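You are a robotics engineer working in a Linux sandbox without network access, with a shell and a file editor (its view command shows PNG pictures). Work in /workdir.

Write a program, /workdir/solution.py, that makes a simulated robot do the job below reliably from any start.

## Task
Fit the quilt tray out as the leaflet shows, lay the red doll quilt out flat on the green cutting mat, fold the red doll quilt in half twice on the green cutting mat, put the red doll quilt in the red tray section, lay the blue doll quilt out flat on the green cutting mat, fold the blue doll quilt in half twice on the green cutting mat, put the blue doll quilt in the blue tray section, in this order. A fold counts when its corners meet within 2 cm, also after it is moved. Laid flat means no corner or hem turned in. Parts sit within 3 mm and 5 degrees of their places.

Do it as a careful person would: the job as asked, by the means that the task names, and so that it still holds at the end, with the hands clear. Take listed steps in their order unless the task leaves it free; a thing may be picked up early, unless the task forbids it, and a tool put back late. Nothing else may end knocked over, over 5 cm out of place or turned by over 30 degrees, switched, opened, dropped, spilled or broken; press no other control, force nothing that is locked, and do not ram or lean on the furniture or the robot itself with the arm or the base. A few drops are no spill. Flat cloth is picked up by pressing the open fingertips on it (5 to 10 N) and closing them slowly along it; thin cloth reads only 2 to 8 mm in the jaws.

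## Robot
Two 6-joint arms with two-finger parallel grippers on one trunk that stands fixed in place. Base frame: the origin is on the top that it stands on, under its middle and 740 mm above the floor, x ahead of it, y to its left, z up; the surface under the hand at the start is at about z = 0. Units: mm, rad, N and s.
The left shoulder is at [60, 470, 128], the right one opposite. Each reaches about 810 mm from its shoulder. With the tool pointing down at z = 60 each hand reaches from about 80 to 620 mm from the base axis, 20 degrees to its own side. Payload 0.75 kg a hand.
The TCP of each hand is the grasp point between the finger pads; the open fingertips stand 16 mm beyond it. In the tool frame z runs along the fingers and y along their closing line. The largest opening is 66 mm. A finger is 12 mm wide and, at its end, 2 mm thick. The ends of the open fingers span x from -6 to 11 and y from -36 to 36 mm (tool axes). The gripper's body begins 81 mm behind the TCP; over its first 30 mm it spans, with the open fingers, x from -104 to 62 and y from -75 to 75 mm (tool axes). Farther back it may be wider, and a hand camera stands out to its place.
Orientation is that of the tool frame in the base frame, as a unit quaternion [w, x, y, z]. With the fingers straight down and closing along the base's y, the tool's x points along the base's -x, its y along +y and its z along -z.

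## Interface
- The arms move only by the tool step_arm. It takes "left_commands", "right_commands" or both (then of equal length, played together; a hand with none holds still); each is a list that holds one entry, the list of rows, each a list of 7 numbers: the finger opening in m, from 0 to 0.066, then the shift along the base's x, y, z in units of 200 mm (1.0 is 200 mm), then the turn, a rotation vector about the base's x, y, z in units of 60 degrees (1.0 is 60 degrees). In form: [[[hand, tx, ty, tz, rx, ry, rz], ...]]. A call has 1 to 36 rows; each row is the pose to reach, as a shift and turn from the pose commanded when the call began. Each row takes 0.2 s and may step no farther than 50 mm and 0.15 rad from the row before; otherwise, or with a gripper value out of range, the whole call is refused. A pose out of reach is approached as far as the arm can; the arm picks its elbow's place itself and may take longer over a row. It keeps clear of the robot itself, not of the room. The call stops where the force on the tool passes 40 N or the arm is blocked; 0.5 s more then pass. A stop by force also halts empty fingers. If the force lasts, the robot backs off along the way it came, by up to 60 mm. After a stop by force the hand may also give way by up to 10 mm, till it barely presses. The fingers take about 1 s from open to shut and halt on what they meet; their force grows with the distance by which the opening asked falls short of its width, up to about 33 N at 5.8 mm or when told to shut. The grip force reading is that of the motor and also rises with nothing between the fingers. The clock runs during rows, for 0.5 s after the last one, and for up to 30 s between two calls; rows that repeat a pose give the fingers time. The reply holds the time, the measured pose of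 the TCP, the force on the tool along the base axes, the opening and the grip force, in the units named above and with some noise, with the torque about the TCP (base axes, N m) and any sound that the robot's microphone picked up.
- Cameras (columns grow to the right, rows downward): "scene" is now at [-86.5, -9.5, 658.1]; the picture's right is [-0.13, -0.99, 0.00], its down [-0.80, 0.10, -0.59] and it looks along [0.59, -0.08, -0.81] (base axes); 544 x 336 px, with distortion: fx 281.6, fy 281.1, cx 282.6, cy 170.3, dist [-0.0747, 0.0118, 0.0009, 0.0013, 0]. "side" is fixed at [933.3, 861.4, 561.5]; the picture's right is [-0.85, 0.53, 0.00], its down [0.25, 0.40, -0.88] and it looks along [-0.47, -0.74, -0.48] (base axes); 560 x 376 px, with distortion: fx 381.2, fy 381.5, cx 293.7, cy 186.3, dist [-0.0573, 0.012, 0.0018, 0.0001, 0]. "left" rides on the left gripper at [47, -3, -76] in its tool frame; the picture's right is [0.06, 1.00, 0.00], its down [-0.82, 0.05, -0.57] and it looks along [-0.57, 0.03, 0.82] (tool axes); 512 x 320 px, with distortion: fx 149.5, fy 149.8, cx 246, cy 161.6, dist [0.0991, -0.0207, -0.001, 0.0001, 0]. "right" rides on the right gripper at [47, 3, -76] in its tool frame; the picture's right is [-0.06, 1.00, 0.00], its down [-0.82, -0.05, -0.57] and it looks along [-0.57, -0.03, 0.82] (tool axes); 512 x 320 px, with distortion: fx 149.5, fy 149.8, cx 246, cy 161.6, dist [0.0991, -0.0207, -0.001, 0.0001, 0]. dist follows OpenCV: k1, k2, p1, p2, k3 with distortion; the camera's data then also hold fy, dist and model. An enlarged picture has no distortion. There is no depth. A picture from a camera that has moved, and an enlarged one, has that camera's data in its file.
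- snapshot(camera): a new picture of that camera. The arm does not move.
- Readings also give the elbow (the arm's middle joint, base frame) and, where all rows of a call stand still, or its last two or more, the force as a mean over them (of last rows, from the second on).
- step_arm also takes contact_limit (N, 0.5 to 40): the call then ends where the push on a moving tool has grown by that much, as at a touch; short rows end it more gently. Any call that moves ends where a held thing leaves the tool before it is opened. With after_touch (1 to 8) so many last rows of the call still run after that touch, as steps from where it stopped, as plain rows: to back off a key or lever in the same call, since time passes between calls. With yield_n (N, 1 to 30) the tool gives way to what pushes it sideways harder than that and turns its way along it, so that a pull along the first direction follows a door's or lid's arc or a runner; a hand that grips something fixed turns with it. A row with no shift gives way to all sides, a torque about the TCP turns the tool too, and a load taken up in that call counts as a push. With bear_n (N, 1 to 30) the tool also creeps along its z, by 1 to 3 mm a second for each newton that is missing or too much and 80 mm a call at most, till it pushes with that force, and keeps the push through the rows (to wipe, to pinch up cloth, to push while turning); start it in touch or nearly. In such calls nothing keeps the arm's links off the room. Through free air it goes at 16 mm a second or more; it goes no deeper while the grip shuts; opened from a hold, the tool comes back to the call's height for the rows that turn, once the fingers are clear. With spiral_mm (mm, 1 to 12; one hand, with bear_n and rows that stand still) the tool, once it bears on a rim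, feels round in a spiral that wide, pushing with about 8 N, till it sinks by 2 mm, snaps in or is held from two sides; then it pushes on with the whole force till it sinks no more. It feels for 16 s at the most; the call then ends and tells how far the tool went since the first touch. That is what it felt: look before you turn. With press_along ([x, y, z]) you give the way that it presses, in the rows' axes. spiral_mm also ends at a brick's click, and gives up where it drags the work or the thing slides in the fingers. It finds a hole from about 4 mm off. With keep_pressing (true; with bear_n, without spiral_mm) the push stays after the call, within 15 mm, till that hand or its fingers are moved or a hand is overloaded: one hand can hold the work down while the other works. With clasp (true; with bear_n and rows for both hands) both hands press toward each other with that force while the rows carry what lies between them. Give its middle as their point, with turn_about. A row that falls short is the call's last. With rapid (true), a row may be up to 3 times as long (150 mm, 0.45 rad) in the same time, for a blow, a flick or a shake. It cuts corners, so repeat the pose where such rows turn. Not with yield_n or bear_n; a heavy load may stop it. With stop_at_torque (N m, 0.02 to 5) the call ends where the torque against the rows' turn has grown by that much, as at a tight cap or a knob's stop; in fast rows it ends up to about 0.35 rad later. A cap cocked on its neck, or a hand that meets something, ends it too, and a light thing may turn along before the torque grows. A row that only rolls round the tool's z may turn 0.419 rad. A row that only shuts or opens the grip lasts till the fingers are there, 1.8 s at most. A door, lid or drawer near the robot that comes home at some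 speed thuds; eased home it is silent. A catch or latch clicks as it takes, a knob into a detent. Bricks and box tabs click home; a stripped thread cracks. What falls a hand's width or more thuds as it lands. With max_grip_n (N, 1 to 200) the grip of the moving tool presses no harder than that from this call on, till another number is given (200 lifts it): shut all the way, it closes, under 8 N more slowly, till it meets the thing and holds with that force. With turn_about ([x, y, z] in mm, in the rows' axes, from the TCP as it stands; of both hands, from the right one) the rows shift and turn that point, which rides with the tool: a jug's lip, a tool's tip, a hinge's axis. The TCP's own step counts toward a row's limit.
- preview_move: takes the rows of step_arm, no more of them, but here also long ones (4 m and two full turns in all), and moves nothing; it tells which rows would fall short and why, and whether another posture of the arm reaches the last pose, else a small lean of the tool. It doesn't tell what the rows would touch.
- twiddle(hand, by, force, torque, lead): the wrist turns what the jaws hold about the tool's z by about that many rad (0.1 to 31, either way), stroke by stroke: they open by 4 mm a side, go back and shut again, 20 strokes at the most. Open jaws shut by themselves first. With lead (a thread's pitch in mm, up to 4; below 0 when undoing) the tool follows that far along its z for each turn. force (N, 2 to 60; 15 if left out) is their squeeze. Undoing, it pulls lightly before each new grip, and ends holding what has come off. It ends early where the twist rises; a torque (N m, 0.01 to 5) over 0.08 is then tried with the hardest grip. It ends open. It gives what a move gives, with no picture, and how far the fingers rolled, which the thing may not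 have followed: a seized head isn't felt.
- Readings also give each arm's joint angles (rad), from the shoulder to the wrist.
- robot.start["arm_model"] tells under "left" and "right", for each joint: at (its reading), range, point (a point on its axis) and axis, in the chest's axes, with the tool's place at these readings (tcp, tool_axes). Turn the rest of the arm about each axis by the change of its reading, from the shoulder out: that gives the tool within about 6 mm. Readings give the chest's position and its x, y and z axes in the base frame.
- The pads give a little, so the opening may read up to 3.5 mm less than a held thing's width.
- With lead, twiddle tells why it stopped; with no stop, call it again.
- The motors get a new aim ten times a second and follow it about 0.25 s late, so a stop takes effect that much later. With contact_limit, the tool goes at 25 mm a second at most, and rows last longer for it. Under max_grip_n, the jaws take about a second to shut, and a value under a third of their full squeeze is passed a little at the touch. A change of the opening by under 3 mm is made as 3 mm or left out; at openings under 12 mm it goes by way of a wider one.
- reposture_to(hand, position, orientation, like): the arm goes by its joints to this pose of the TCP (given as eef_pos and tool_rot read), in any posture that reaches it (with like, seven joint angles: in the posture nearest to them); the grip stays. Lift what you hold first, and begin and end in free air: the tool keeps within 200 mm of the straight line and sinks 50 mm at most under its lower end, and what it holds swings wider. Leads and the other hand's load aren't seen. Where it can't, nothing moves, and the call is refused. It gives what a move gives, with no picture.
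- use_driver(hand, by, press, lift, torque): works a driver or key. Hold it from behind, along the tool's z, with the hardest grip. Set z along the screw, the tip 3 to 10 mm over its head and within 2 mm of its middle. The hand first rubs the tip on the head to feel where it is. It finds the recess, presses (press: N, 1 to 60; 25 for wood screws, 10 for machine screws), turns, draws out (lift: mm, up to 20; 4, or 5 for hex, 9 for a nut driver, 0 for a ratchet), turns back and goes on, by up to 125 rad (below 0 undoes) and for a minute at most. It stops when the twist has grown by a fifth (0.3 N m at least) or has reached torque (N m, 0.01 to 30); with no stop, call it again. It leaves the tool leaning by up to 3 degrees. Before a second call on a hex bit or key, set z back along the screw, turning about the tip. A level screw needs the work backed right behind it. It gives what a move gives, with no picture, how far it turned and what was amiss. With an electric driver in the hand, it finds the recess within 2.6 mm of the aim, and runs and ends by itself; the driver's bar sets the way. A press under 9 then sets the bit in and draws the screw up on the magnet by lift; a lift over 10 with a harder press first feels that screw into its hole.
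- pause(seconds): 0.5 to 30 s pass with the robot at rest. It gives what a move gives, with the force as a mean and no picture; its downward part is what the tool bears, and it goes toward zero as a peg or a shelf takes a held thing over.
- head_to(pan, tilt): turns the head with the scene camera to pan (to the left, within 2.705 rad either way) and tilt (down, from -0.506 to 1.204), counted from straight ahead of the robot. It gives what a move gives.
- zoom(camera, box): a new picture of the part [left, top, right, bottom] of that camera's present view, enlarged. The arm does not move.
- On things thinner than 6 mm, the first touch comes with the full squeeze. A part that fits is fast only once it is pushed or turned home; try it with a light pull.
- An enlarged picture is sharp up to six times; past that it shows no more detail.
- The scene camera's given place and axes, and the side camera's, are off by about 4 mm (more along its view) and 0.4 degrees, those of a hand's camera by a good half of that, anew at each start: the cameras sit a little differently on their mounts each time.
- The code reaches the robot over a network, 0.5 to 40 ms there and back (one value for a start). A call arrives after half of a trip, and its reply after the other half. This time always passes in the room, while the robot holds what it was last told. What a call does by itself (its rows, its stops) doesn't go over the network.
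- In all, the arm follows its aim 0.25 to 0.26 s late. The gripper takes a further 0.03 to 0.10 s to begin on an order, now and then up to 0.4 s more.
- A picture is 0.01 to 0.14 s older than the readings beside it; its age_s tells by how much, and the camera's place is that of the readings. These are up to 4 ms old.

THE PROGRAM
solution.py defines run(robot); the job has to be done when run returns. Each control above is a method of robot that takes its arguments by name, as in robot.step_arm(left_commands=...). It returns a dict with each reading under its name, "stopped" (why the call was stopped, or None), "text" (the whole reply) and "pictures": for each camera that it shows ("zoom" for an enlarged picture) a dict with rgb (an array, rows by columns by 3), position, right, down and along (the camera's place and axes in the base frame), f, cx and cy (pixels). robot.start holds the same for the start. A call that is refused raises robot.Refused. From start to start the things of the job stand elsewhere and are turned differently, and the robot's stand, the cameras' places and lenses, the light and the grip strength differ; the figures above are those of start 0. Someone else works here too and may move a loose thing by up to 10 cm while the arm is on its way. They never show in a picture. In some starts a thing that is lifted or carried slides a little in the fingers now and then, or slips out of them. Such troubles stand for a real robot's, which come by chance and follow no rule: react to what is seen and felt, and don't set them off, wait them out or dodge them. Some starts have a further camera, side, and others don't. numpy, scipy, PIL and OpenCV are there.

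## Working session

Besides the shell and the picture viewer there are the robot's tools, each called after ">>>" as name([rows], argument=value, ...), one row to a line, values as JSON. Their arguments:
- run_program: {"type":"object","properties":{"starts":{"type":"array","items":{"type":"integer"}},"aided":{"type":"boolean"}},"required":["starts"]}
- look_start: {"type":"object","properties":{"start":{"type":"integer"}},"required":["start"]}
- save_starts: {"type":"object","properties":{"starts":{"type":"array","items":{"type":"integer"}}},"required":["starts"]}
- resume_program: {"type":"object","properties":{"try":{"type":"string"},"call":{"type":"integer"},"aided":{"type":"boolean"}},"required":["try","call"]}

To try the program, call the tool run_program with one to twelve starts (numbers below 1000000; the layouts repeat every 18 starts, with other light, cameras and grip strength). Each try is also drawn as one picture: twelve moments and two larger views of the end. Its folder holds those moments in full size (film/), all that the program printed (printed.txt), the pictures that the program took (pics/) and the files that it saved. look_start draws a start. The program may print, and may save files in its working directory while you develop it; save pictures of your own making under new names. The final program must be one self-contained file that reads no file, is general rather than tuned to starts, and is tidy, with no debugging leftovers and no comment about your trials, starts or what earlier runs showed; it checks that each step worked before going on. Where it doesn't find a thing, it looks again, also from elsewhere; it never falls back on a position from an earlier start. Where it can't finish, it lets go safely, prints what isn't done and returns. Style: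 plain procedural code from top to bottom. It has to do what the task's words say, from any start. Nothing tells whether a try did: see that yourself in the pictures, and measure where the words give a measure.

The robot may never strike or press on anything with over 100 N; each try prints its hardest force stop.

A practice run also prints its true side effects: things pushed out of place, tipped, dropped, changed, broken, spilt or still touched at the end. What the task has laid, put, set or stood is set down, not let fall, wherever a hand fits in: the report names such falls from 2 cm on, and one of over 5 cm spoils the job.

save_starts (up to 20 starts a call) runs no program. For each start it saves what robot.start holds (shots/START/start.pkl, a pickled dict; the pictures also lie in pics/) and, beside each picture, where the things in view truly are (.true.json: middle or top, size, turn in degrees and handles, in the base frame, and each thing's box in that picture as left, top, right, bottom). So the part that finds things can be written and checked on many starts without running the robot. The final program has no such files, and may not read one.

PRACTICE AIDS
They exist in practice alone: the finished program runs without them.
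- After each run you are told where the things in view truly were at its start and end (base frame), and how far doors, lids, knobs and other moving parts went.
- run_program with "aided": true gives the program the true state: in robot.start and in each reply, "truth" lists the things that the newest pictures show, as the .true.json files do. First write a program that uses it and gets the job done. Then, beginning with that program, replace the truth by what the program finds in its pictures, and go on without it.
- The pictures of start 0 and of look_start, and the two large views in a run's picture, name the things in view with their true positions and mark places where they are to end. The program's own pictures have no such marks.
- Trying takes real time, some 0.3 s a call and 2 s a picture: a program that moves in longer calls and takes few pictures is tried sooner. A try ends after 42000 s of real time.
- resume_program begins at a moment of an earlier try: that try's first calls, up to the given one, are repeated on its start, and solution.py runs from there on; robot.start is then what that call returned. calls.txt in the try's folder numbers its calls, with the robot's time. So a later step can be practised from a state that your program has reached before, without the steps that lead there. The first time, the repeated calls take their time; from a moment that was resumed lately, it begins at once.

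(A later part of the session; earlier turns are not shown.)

```bash
cd /workdir && sed -n '/ mat /,$p' runs/009_start4/log.txt | grep -v ' pic ' | cut -c1-190 | head -90
```

```text
[29 44s] mat [378.8 -59.2   0. ]
[30 44s]     fit r229 1 q 0.18 [378.7 -59.4 -0.3 | yaw 0.4 tilt -0.1 0.0] moved (-0.1 -0.2 -0.3 | 0.0 0.1 0.4)
[32 44s]     fit r229 1 q 0.87 [379.9 -418.1 0.1 | yaw 0.3 tilt 0.1 -0.0] moved (0.1 0.1 0.1 | -0.0 -0.1 0.3)
[32 44s] fit_part ... divider
[32 44s] find_part ... divider
[33 44s]     fit r97 1 q 0.73 [305.0 -245.7 7.5 | yaw 0.2 tilt 0.1 -0.2] moved (0.6 -1.1 -0.5 | -0.2 -0.1 0.2)
[33 44s] find_part -> [305.0 -245.7 7.5 | yaw 0.2 tilt 0.1 -0.2]
[33 44s] take ... divider
[34 51s]   move right (305.0 -245.7 77.5 | 0.2 0.0 0.0) err (1.4 1.3 -3.4 | -0.5 0.0 -0.2) F [-0.5, -1.0, 2.6] gap 29.9 
[35 51s]     fit r97 1 q 0.85 [305.5 -245.7 7.6 | yaw 0.3 tilt 0.4 0.2] moved (0.5 0.0 0.1 | 0.2 -0.4 0.0)
[37 56s]   settle right 2 calls (305.5 -245.7 71.6 | 0.3 0.0 0.0) err (0.1 1.0 -0.6 | 0.1 -0.0 -0.1)
[38 59s]   move right (305.5 -245.7 27.6 | 0.3 0.0 0.0) err (-0.8 -1.6 0.5 | -0.2 -0.4 -0.0) F [1.2, 0.0, 2.6] gap 29.9 
[39 60s]   hold right {} (304.2 -246.9 27.6 | 0.2 -0.6 0.1) F [-0.2, 0.3, 3.6] gap 10.8 32.6 
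[39 60s] take -> [-1.5 0.0 20.0 | yaw 180.0 tilt -1.0 0.0]
[39 60s] line_up ... divider
[40 64s]   move right (339.9 -419.4 84.1 | 90.3 0.1 -1.0) err (-0.6 2.3 1.5 | -0.1 -1.6 0.8) F [1.2, 0.9, 2.2] gap 10.8 
[41 64s]     fit r229 1 q 0.74 [380.0 -418.1 0.1 | yaw 0.3 tilt 0.1 -0.0] moved (0.1 -0.0 0.0 | -0.0 -0.0 -0.0)
[42 64s]     fit r229 1 q 0.52 [380.7 -419.0 0.7 | yaw 0.1 tilt -0.0 0.0] moved (0.8 -0.9 0.6 | 0.0 0.1 -0.1)
[44 64s]     fit r97 2 q 0.61 [336.7 -416.6 66.2 | yaw 90.2 tilt 0.2 1.1] moved (-0.9 2.0 0.6 | -0.4 0.6 0.1)
[44 64s]     fit r97 2 q 0.51 [336.9 -417.4 66.0 | yaw 90.0 tilt -0.0 1.0] moved (4.3 1.9 0.4 | -0.5 0.8 -0.1)
[44 64s]     fit r97 2 q 0.40 [336.8 -408.5 66.2 | yaw 90.2 tilt 0.2 1.0] moved (1.2 2.0 0.5 | -0.5 0.6 -0.0)
[44 64s]     fit r97 2 q 0.62 [336.8 -416.7 66.1 | yaw 90.2 tilt 0.2 1.0] moved (-0.9 1.9 5.5 | -0.5 0.6 0.0)
[44 64s]     fit r97 2 q 0.50 [338.2 -418.2 64.0 | yaw 90.0 tilt -0.1 1.2] moved (3.4 0.5 3.5 | -0.3 0.9 -0.2)
[44 64s]     fit r97 2 q 0.40 [336.9 -408.6 66.1 | yaw 90.1 tilt 0.2 1.0] moved (1.1 1.9 5.4 | -0.5 0.6 -0.0)
[44 64s]     fit r97 2 q 0.16 [336.9 -416.1 57.3 | yaw 90.7 tilt 0.6 1.4] moved (-0.5 1.6 1.7 | -0.1 0.2 0.5)
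[44 64s]     fit r97 2 q 0.07 [338.7 -420.6 56.3 | yaw 90.1 tilt 0.8 1.5] moved (0.9 -0.1 0.8 | -0.0 -0.1 -0.0)
[44 64s]     fit r97 2 q 0.11 [337.5 -409.2 56.9 | yaw 89.8 tilt 1.0 1.4] moved (0.3 1.0 1.2 | -0.1 -0.3 -0.3)
[44 64s]     fit r97 2 q 0.16 [336.7 -414.2 68.1 | yaw 89.9 tilt 6.4 1.4] moved (1.8 2.1 2.3 | -0.1 0.1 -0.1)
[44 64s]     fit r97 2 q 0.08 [337.3 -421.5 66.9 | yaw 90.1 tilt 7.2 1.4] moved (0.3 1.5 1.3 | -0.1 -0.7 0.1)
[44 64s]     fit r97 2 q 0.12 [336.9 -407.3 67.6 | yaw 89.9 tilt 7.7 1.3] moved (2.6 1.8 1.6 | -0.2 -1.2 -0.1)
[44 64s]     fit r97 2 q 0.39 [336.9 -416.4 64.4 | yaw 90.0 tilt 1.3 1.3] moved (-0.3 1.8 3.8 | -0.2 5.2 -0.1)
[44 64s]     fit r97 2 q 0.15 [337.9 -423.8 61.2 | yaw 90.3 tilt 4.1 1.5] moved (-2.1 0.8 0.9 | 0.1 2.5 0.3)
[44 64s]     fit r97 2 q 0.23 [336.7 -410.6 62.7 | yaw 90.3 tilt 4.2 1.4] moved (-0.8 1.9 2.1 | -0.1 2.4 0.2)
[44 64s]     fit r97 2 q 0.19 [338.5 -416.4 58.8 | yaw 89.9 tilt 4.2 1.6] moved (-0.5 0.1 3.3 | 0.0 2.3 -0.1)
[44 64s]     fit r97 2 q 0.15 [338.6 -423.1 57.2 | yaw 90.1 tilt 5.8 1.6] moved (-1.3 -0.0 1.9 | 0.1 0.7 0.1)
[44 64s]     fit r97 2 q 0.16 [337.4 -409.1 58.6 | yaw 90.0 tilt 6.1 1.4] moved (0.7 1.1 2.8 | -0.1 0.4 -0.0)
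[44 64s]     fit r97 2 q 0.28 [336.8 -411.2 66.6 | yaw 89.9 tilt -0.9 1.2] moved (4.4 2.0 1.4 | -0.3 -4.0 -0.3)
[44 64s]     fit r97 2 q 0.60 [336.7 -416.8 66.2 | yaw 90.1 tilt -0.0 1.1] moved (4.8 2.0 1.1 | -0.4 -4.9 -0.1)
[44 64s]     fit r97 2 q 0.17 [336.7 -408.1 67.4 | yaw 90.2 tilt -3.1 1.3] moved (1.4 2.1 1.9 | -0.2 -1.8 -0.0)
[44 64s]     fit r97 2 q 0.15 [336.6 -413.9 63.2 | yaw 89.9 tilt -3.1 1.4] moved (1.5 2.1 2.7 | -0.1 -1.8 -0.3)
[44 64s]     fit r97 2 q 0.28 [336.8 -418.0 63.2 | yaw 90.2 tilt -2.0 1.1] moved (3.4 1.9 3.0 | -0.4 -2.9 0.0)
[44 64s]     fit r97 2 q 0.16 [336.6 -407.3 62.9 | yaw 90.0 tilt -3.0 1.4] moved (2.2 2.1 2.4 | -0.0 -1.9 -0.2)
[44 64s]     fit r97 2 q 0.12 [337.1 -415.7 56.6 | yaw 90.2 tilt -6.2 1.4] moved (-0.3 1.4 0.9 | -0.1 1.2 -0.2)
[44 64s]     fit r97 2 q 0.16 [336.8 -420.7 58.3 | yaw 90.3 tilt -5.6 1.4] moved (0.6 1.7 2.8 | -0.1 0.7 -0.1)
[44 64s]     fit r97 2 q 0.13 [337.3 -410.7 56.5 | yaw 90.3 tilt -6.0 1.3] moved (-1.2 1.2 0.7 | -0.1 1.1 -0.0)
[44 64s]     fit r97 2 q 0.10 [337.2 -413.8 67.5 | yaw 89.9 tilt 12.9 1.4] moved (2.3 1.6 1.4 | -0.1 0.4 0.0)
[44 64s]     fit r97 2 q 0.12 [338.0 -421.8 66.5 | yaw 89.9 tilt 12.1 1.4] moved (0.1 0.8 1.0 | -0.1 1.2 0.1)
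[44 64s]     fit r97 2 q 0.13 [336.9 -409.3 67.9 | yaw 90.0 tilt 12.4 1.4] moved (0.9 1.9 2.0 | -0.0 0.9 0.2)
[44 64s]     fit r97 2 q 0.08 [338.7 -414.7 60.8 | yaw 89.9 tilt 14.1 1.4] moved (0.9 -0.1 0.0 | -0.1 -0.9 0.1)
[44 64s]     fit r97 2 q 0.08 [338.6 -421.6 61.3 | yaw 89.8 tilt 13.9 1.5] moved (0.2 0.1 0.7 | -0.0 -0.6 -0.0)
[44 64s]     fit r97 2 q 0.09 [337.6 -408.8 62.8 | yaw 89.8 tilt 13.5 1.5] moved (1.3 1.0 1.8 | -0.0 -0.3 -0.0)
[44 64s]     fit r97 2 q 0.08 [339.0 -414.7 55.9 | yaw 89.9 tilt 13.1 1.5] moved (1.0 -0.6 0.1 | -0.0 0.2 0.1)
[44 64s]     fit r97 2 q 0.07 [338.9 -422.2 55.2 | yaw 90.0 tilt 12.9 1.5] moved (-0.6 -0.4 -0.1 | 0.0 0.3 0.2)
[44 64s]     fit r97 2 q 0.08 [338.1 -409.9 55.9 | yaw 89.7 tilt 12.4 1.5] moved (-0.3 0.3 0.3 | -0.0 0.9 -0.1)
[44 64s]     fit r97 2 q 0.15 [336.6 -414.9 66.6 | yaw 90.6 tilt -11.7 1.4] moved (0.6 2.2 1.1 | -0.1 -0.1 0.1)
[44 64s]     fit r97 2 q 0.12 [336.7 -420.4 66.5 | yaw 90.6 tilt -10.6 1.4] moved (1.1 2.0 1.2 | -0.1 -1.1 0.1)
[44 64s]     fit r97 2 q 0.14 [336.5 -408.5 66.8 | yaw 90.5 tilt -12.1 1.4] moved (1.0 2.2 1.3 | -0.1 0.4 -0.0)
[44 64s]     fit r97 2 q 0.17 [336.7 -414.4 63.1 | yaw 90.4 tilt -12.5 1.4] moved (0.7 1.9 2.7 | -0.1 0.8 -0.1)
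[44 64s]     fit r97 2 q 0.13 [336.9 -419.7 62.8 | yaw 90.5 tilt -11.4 1.3] moved (1.5 1.8 2.6 | -0.2 -0.4 0.0)
[44 64s]     fit r97 2 q 0.17 [337.0 -409.0 61.6 | yaw 90.5 tilt -11.9 1.4] moved (0.4 1.7 1.0 | -0.1 0.1 -0.0)
[44 64s]     fit r97 2 q 0.11 [337.3 -414.8 58.4 | yaw 90.4 tilt -11.7 1.4] moved (0.2 1.2 2.9 | -0.0 0.0 -0.1)
[44 64s]     fit r97 2 q 0.09 [337.1 -420.4 55.6 | yaw 90.2 tilt -10.7 1.3] moved (1.2 1.4 0.3 | -0.1 -1.1 -0.3)
[44 64s]     fit r97 2 q 0.11 [337.3 -409.3 58.1 | yaw 90.5 tilt -11.8 1.5] moved (-0.2 1.3 2.5 | -0.0 0.0 -0.0)
[45 67s]   move right (382.8 -419.4 78.2 | 90.1 -0.5 -0.4) err (1.5 0.6 -0.5 | 0.2 -0.4 0.1) F [-5.7, -1.0, -0.8] gap 10.8 
[48 75s]   settle right 4 calls (382.8 -419.4 78.2 | 90.1 -0.5 -0.4) err (0.5 -0.4 -0.5 | 0.2 -0.2 0.0)
[49 75s]     fit r229 1 q 0.79 [379.8 -417.7 0.7 | yaw 0.3 tilt 0.1 0.0] moved (-0.9 1.3 -0.0 | -0.0 -0.1 0.1)
[50 75s]     fit r229 1 q 0.64 [380.3 -418.9 1.1 | yaw 0.2 tilt -0.0 -0.1] moved (-0.4 0.1 0.4 | -0.1 0.0 0.0)
[52 75s]     fit r97 2 q 0.72 [381.1 -419.6 58.5 | yaw 90.4 tilt -0.1 0.1] moved (-0.2 0.1 0.3 | -0.1 0.2 0.0)
[54 81s]   settle right 2 calls (382.6 -419.2 78.3 | 90.1 -0.6 -0.3) err (-0.1 0.3 -0.2 | -0.1 -0.0 0.1)
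[55 81s]     fit r229 1 q 0.78 [379.7 -417.6 0.8 | yaw 0.3 tilt 0.1 -0.0] moved (-0.6 1.3 -0.2 | 0.1 -0.1 0.1)
[56 81s]     fit r229 1 q 0.70 [379.9 -418.9 1.0 | yaw 0.2 tilt -0.0 -0.1] moved (-0.5 -0.1 -0.1 | -0.1 0.0 0.0)
[58 81s]     fit r97 2 q 0.73 [379.9 -418.6 58.4 | yaw 90.0 tilt -0.1 0.2] moved (-0.1 0.3 -0.5 | 0.1 0.1 -0.0)
[58 81s] line_up -> [-0.3 2.4 19.7 | yaw 180.0 tilt -0.1 0.5]
[58 81s] push_home ... divider
[59 86s]   move right (382.4 -419.1 24.7 | 90.2 -0.5 -0.3) err (-0.3 -1.0 1.3 | 0.1 0.2 -0.4) F [1.7, -0.3, 4.4] gap 10.8 
[60 87s]   hold right {'bear_n': 12} (382.4 -420.0 25.5 | 90.2 -0.2 -0.5) F [-3.5, -0.9, 19.7] gap 10.8 33.5 
[60 87s] push_home -> True
[61 88s]   hold right {} (381.0 -420.2 21.1 | 90.3 -0.6 -0.7) F [0.4, -0.2, 2.9] gap 27.8 0.1 
[62 90s]   move right (381.0 -420.2 104.0 | 90.3 -0.6 -0.7) err (4.5 2.5 1.3 | 0.2 0.5 0.6) F [1.8, 0.5, -4.2] gap 27.8 
[62 90s] part_at_seat ... divider
[63 90s]     fit r229 1 q 0.67 [379.5 -417.8 0.7 | yaw 0.3 tilt 0.1 -0.1] moved (-0.4 1.1 -0.2 | 0.1 -0.1 0.1)
[64 90s]     fit r229 1 q 0.49 [380.1 -418.4 0.8 | yaw 0.2 tilt 0.0 -0.1] moved (0.2 0.6 -0.1 | 0.0 -0.1 0.0)
[66 90s]     fit r97 2 q 0.74 [380.0 -420.0 5.7 | yaw 90.1 tilt -0.2 0.0] moved (-1.0 -0.2 -1.3 | -0.0 0.0 -0.1)
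[66 90s]     fit r97 2 q 0.34 [380.2 -420.2 9.8 | yaw 90.2 tilt -0.5 0.1] moved (-1.3 -0.3 -2.2 | 0.0 0.4 -0.0)
[66 90s]     fit r97 2 q 0.29 [379.7 -418.4 18.7 | yaw 90.2 tilt 0.9 1.3] moved (0.5 0.2 1.8 | 1.2 -1.1 0.1)
[66 90s] part_at_seat -> [380.0 -420.0 5.7 | yaw 90.1 tilt -0.2 0.0] True
[66 90s] fit_part -> None
[66 90s] fit_part ... cedar block 60.0
[66 90s] find_part ... cedar block
[67 90s]     fit r26 1 q 0.81 [436.3 -245.6 6.8 | yaw 89.7 tilt -0.0 0.0] moved (0.1 0.0 -1.2 | 0.0 0.0 0.3)
```

```bash
cd /workdir && ls && wc -l src/*.py exp/*.py
```

```text
build.sh
cam.py
cols.py
cols2.py
dims.py
exp
fric.py
fric2.py
fric3.py
kin.py
lag.py
lib.py
matfit.py
mont.py
pics
runs
shots
solution.py
src
start0
tfit.py
tfit2.py
tips.py
tmp
   76 src/00_head.py
  194 src/10_arm.py
  248 src/20_camera.py
  209 src/30_shapes.py
  287 src/40_fit.py
   66 exp/dev.py
   18 exp/e1.py
   33 exp/e2.py
   29 exp/e3.py
   17 exp/e4.py
   25 exp/e5.py
    7 exp/e6.py
   59 exp/lib0.py
  108 exp/lib1.py
 1376 total
```

```bash
cd /workdir && cat src/00_head.py src/10_arm.py
```

```text
"""Fits out the quilt tray, then flattens, folds and stows the two doll quilts.

Lengths are in mm and angles in rad. A hand's pose is the six numbers
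(x, y, z of the fingertips, yaw, lean toward x, lean toward y). At yaw 0 the
fingers close along y and the hand's camera looks ahead, along x.
"""
import cv2
import numpy as np
from scipy import ndimage
from scipy.spatial.transform import Rotation

HANDS = ("left", "right")
SIDE = {"left": 1.0, "right": -1.0}
SHOULDER = {hand: np.array([60.0, 470.0 * SIDE[hand], 128.0]) for hand in HANDS}
PARK = {hand: np.array([250.0, 490.0 * SIDE[hand], 200.0, 0, 0, 0]) for hand in HANDS}
UPPER_ARM, FOREARM, WRIST_TO_TIP, TCP_TO_TIP = 306.0, 300.0, 216.0, 16.0
WRIST_REACH = 572.0
JOINT_PLAY = np.array([3.0, 10.0, 10.0, 3.0, 4.0, 3.0]) / 1000
RUN_UP = np.array([18.0, 45.0, 40.0, 28.0, 28.0, 28.0]) / 1000
FINGERS_DOWN = np.diag([-1.0, 1.0, -1.0])
UP = np.array([0.0, 0.0, 1.0])
WIDE_OPEN = 66.0

MAT_HALF, MAT_GRID = 190.0, 60.0
FLOOR, HOLDER_TOP, NOTCH, GROOVE = 6.0, 8.0, 44.0, 10.0
# Tones against the mat's, and their spread.
COLOURS = {"cedar": ((0.5, 0.78, -0.12), (0.13, 0.3, 0.3)), "lavender": ((0.83, 0, -0.08), (0.2, 0.2, 0.4)),
           "pale": ((0.2, 0.3, 0.25), (0.18, 0.3, 0.25)), "red": ((1.0, 0.95, -0.52), (0.2, 0.25, 0.5)),
           "blue": ((0.53, -0.39, -0.3), (0.15, 0.2, 0.5))}

state = {}


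class Unfinished(Exception):
    """A step could not be completed."""


# ---------------------------------------------------------------- geometry

def unit(vector):
    return vector / max(np.linalg.norm(vector), 1e-9)


def heading(angle):
    return np.array([np.cos(angle), np.sin(angle)])


def bearing(vector):
    return np.arctan2(vector[1], vector[0])


def wrap(angle, period=2 * np.pi):
    return (angle + period / 2) % period - period / 2


def spin(rotation_vector):
    return Rotation.from_rotvec(rotation_vector).as_matrix()


def spin_between(before, after):
    return Rotation.from_matrix(after @ before.T).as_rotvec()


def turned(points, angle):
    """Plane points turned about the origin."""
    return np.asarray(points) @ spin(angle * UP)[:2, :2].T


def at_height(points, z):
    points = np.asarray(points, float)[..., :2]
    return np.concatenate([points, np.broadcast_to(z, points.shape[:-1])[..., None]], -1)


def raised(pose, by):
    return pose + np.array([0, 0, by, 0, 0, 0])


# ---------------------------------------------------------------- arms

def call(name, **arguments):
    reply = getattr(state["robot"], name)(**arguments)
    state["readings"].update(reply)
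    return reply


def tool_axes(pose):
    return spin([pose[5], -pose[4], 0]) @ spin(pose[3] * UP) @ FINGERS_DOWN


def outward(hand, point):
    """The bearing of a point as seen from the hand's shoulder."""
    return bearing(point[:2] - SHOULDER[hand][:2])


def pose_of(hand, tip, axes):
    lean = unit(axes[:2, 2]) * np.arccos(np.clip(-axes[2, 2], -1, 1))
    upright = spin([-lean[1], lean[0], 0]) @ axes @ FINGERS_DOWN
    middle = outward(hand, tip)
    return np.r_[tip, middle + wrap(bearing(upright[:, 0]) - middle), lean]


def wrist_distance(hand, pose):
    return np.linalg.norm(pose[:3] - WRIST_TO_TIP * tool_axes(pose)[:, 2] - SHOULDER[hand])


def reaching(hand, point, yaw, least_lean=0.0, level=False, reach=WRIST_REACH):
    """The pose at a point that leans outward no more than the reach needs.

    With level, it leans only so that both fingertips stay equally high.
    """
    away = heading(outward(hand, point))
    if level:
        away = heading(yaw) * np.sign(heading(yaw) @ away)
    for lean in np.arange(least_lean, 1.45, 0.02):
        pose = np.r_[point, yaw, away * lean]
        if wrist_distance(hand, pose) < reach:
            break
    return pose


def jacobian(hand, tip, axes):
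    """How the fingertips shift and turn with each of the six joints."""
    shoulder = SHOULDER[hand]
    wrist = tip - WRIST_TO_TIP * axes[:, 2]
    line = unit(wrist - shoulder)
    length = np.clip(np.linalg.norm(wrist - shoulder), 100, 600)
    across = unit(np.cross(UP, line))
    part = (length ** 2 + UPPER_ARM ** 2 - FOREARM ** 2) / (2 * length)
    elbow = shoulder + line * part + np.cross(line, across) * np.sqrt(UPPER_ARM ** 2 - part ** 2)
    fore = unit(wrist - elbow)
    joints = np.array([UP, across, across, fore, unit(np.cross(fore, axes[:, 2])), axes[:, 2]])
    pivots = np.array([shoulder, shoulder, elbow, wrist, wrist, tip])
    return np.vstack([np.cross(joints, tip - pivots).T, joints.T])


def error_terms(hand, tip, axes):
    """The pose error per unit of each joint, tool and base offset."""
    none, eye = np.zeros((3, 3)), np.eye(3)
    lever = np.cross(eye, tip - SHOULDER[hand]).T
    return np.hstack([0.03 * jacobian(hand, tip, axes),
                      np.block([[3 * axes, none], [none, 0.005 * axes]]),
                      np.block([[6 * eye, 0.012 * lever], [none, 0.012 * eye]])])


def pose_error(hand, tip, axes):
    return error_terms(hand, tip, axes) @ state["offsets"][hand]


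def read_tool(hand):
    """The fingertips' place and the tool's axes as the motors read them."""
    w, x, y, z = state["readings"][hand + "_tool_rot"]
    axes = Rotation.from_quat([x, y, z, w]).as_matrix()
    return np.array(state["readings"][hand + "_eef_pos"]) + TCP_TO_TIP * axes[:, 2], axes


def true_tool(hand):
    tip, axes = read_tool(hand)
    error = pose_error(hand, tip, axes)
    return tip + error[:3], spin(error[3:]) @ axes


def where(hand):
    return pose_of(hand, *true_tool(hand))


def as_read(hand, pose):
    """What the motors will read when the hand truly is at a pose."""
    tip, axes = pose[:3], tool_axes(pose)
    for _ in range(2):
        error = pose_error(hand, tip, axes)
        tip, axes = pose[:3] - error[:3], spin(-error[3:]) @ tool_axes(pose)
    return tip, axes


def gap(hand):
    return state["readings"][hand + "_finger_gap"]


def joint_turns(joints, shift):
    weight = np.array([1, 1, 1, 200, 200, 200.0])
    return np.linalg.lstsq(joints * weight[:, None], shift * weight, rcond=1e-2)[0]


def rows_along(hand, poses, run_up=None):
    """The step_arm rows through poses, the first of which is the present one.

    A joint that changes direction is sent farther by its play. With run_up
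    (a distance per pose), all joints come to the last pose the way they sink.
    """
    slack, sent, before = state["slack"][hand], [], None
    for index, pose in enumerate(poses):
        tip, axes = as_read(hand, pose)
        joints, back = jacobian(hand, tip, axes), 0.0
        if before and run_up:
            slack = np.where(joint_turns(joints, np.r_[-UP, 0, 0, 0]) < -3e-4, -1.0, 1.0)
            back = run_up[index] * RUN_UP
        elif before:
            turns = joint_turns(joints, np.r_[tip - before[0], spin_between(before[1], axes)])
            slack = np.clip(slack + np.clip(turns / 4e-4, -1, 1), -1, 1)
        before = tip, axes
        extra = joints @ ((JOINT_PLAY - back) * slack)
        axes = spin(extra[3:]) @ axes
        sent.append((tip + extra[:3] - TCP_TO_TIP * axes[:, 2], axes))
    state["slack"][hand] = slack
    return [np.r_[state["opening"][hand] / 1000, (tcp - sent[0][0]) / 200,
                  spin_between(sent[0][1], axes) / (np.pi / 3)].tolist() for tcp, axes in sent[1:]]


def move(ways, step=34.0, rest=0, **options):
    """Moves hands together, each through its pose or poses; tells why it was stopped, if it was."""
    ways = {hand: np.vstack([where(hand), way]) for hand, way in ways.items()}
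    legs = np.array([np.diff(way, axis=0) for way in ways.values()])
    length = np.linalg.norm(legs[..., :3], axis=2) / step
    turn = (abs(legs[..., 3]) + np.linalg.norm(legs[..., 4:], axis=2)) / 0.11
    marks = np.r_[0, np.cumsum(np.maximum(length, turn).max(0) + 1e-6)]
    times = np.linspace(0, marks[-1], max(2, int(np.ceil(marks[-1]))) + 1)
    times = np.r_[times, [marks[-1]] * rest]
    poses = {hand: np.array([np.interp(times, marks, column) for column in way.T]).T
             for hand, way in ways.items()}
    for first in range(0, len(times) - 1, 36):
        commands = {hand + "_commands": [rows_along(hand, poses[hand][first:first + 37])] for hand in ways}
        stopped = call("step_arm", **commands, **options)["stopped"]
        if stopped:
            return stopped
    return None


def miss(hand, goal):
    """How far a hand is from a pose; height and turns count for less."""
    return np.linalg.norm((where(hand) - goal) * [1, 1, 0.3, 40, 40, 40])


def settle(goals, within=0.6, tries=3):
    """Brings hands in free air exactly to poses: they back off upward and creep in."""
    run_up = [0, 0.2, 0.6, 1, 1, 0.7, 0.45, 0.28, 0.16, 0.08, 0.03, 0]
    far = {hand: goal for hand, goal in goals.items() if miss(hand, goal) > 8}
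    if far:
        move(far)
    for _ in range(tries):
        commands = {}
        for hand, goal in goals.items():
            poses = [*np.linspace(where(hand), goal, 4), *[goal] * 8]
            commands[hand + "_commands"] = [rows_along(hand, poses, run_up)]
        call("step_arm", **commands)
        goals = {hand: goal for hand, goal in goals.items() if miss(hand, goal) > within}
        if not goals:
            return


def hold_still(hands, rows=1, **options):
    commands = {hand + "_commands": [[[state["opening"][hand] / 1000] + [0.0] * 6] * rows] for hand in hands}
    return call("step_arm", **commands, **options)["stopped"]


def grip(hands, opening, **options):
    for hand in hands:
        state["opening"][hand] = opening
    return hold_still(hands, **options)


def park(hands=HANDS):
    """Takes hands up and out to the sides, clear of the work and of the scene camera's view."""
    ways = {}
    for hand in hands:
        now = where(hand)
        if np.linalg.norm(now[:3] - PARK[hand][:3]) > 40:
            ways[hand] = [reaching(hand, at_height(now, max(now[2], 130)), now[3], np.hypot(*now[4:])), PARK[hand]]
    if ways:
        move(ways)
```

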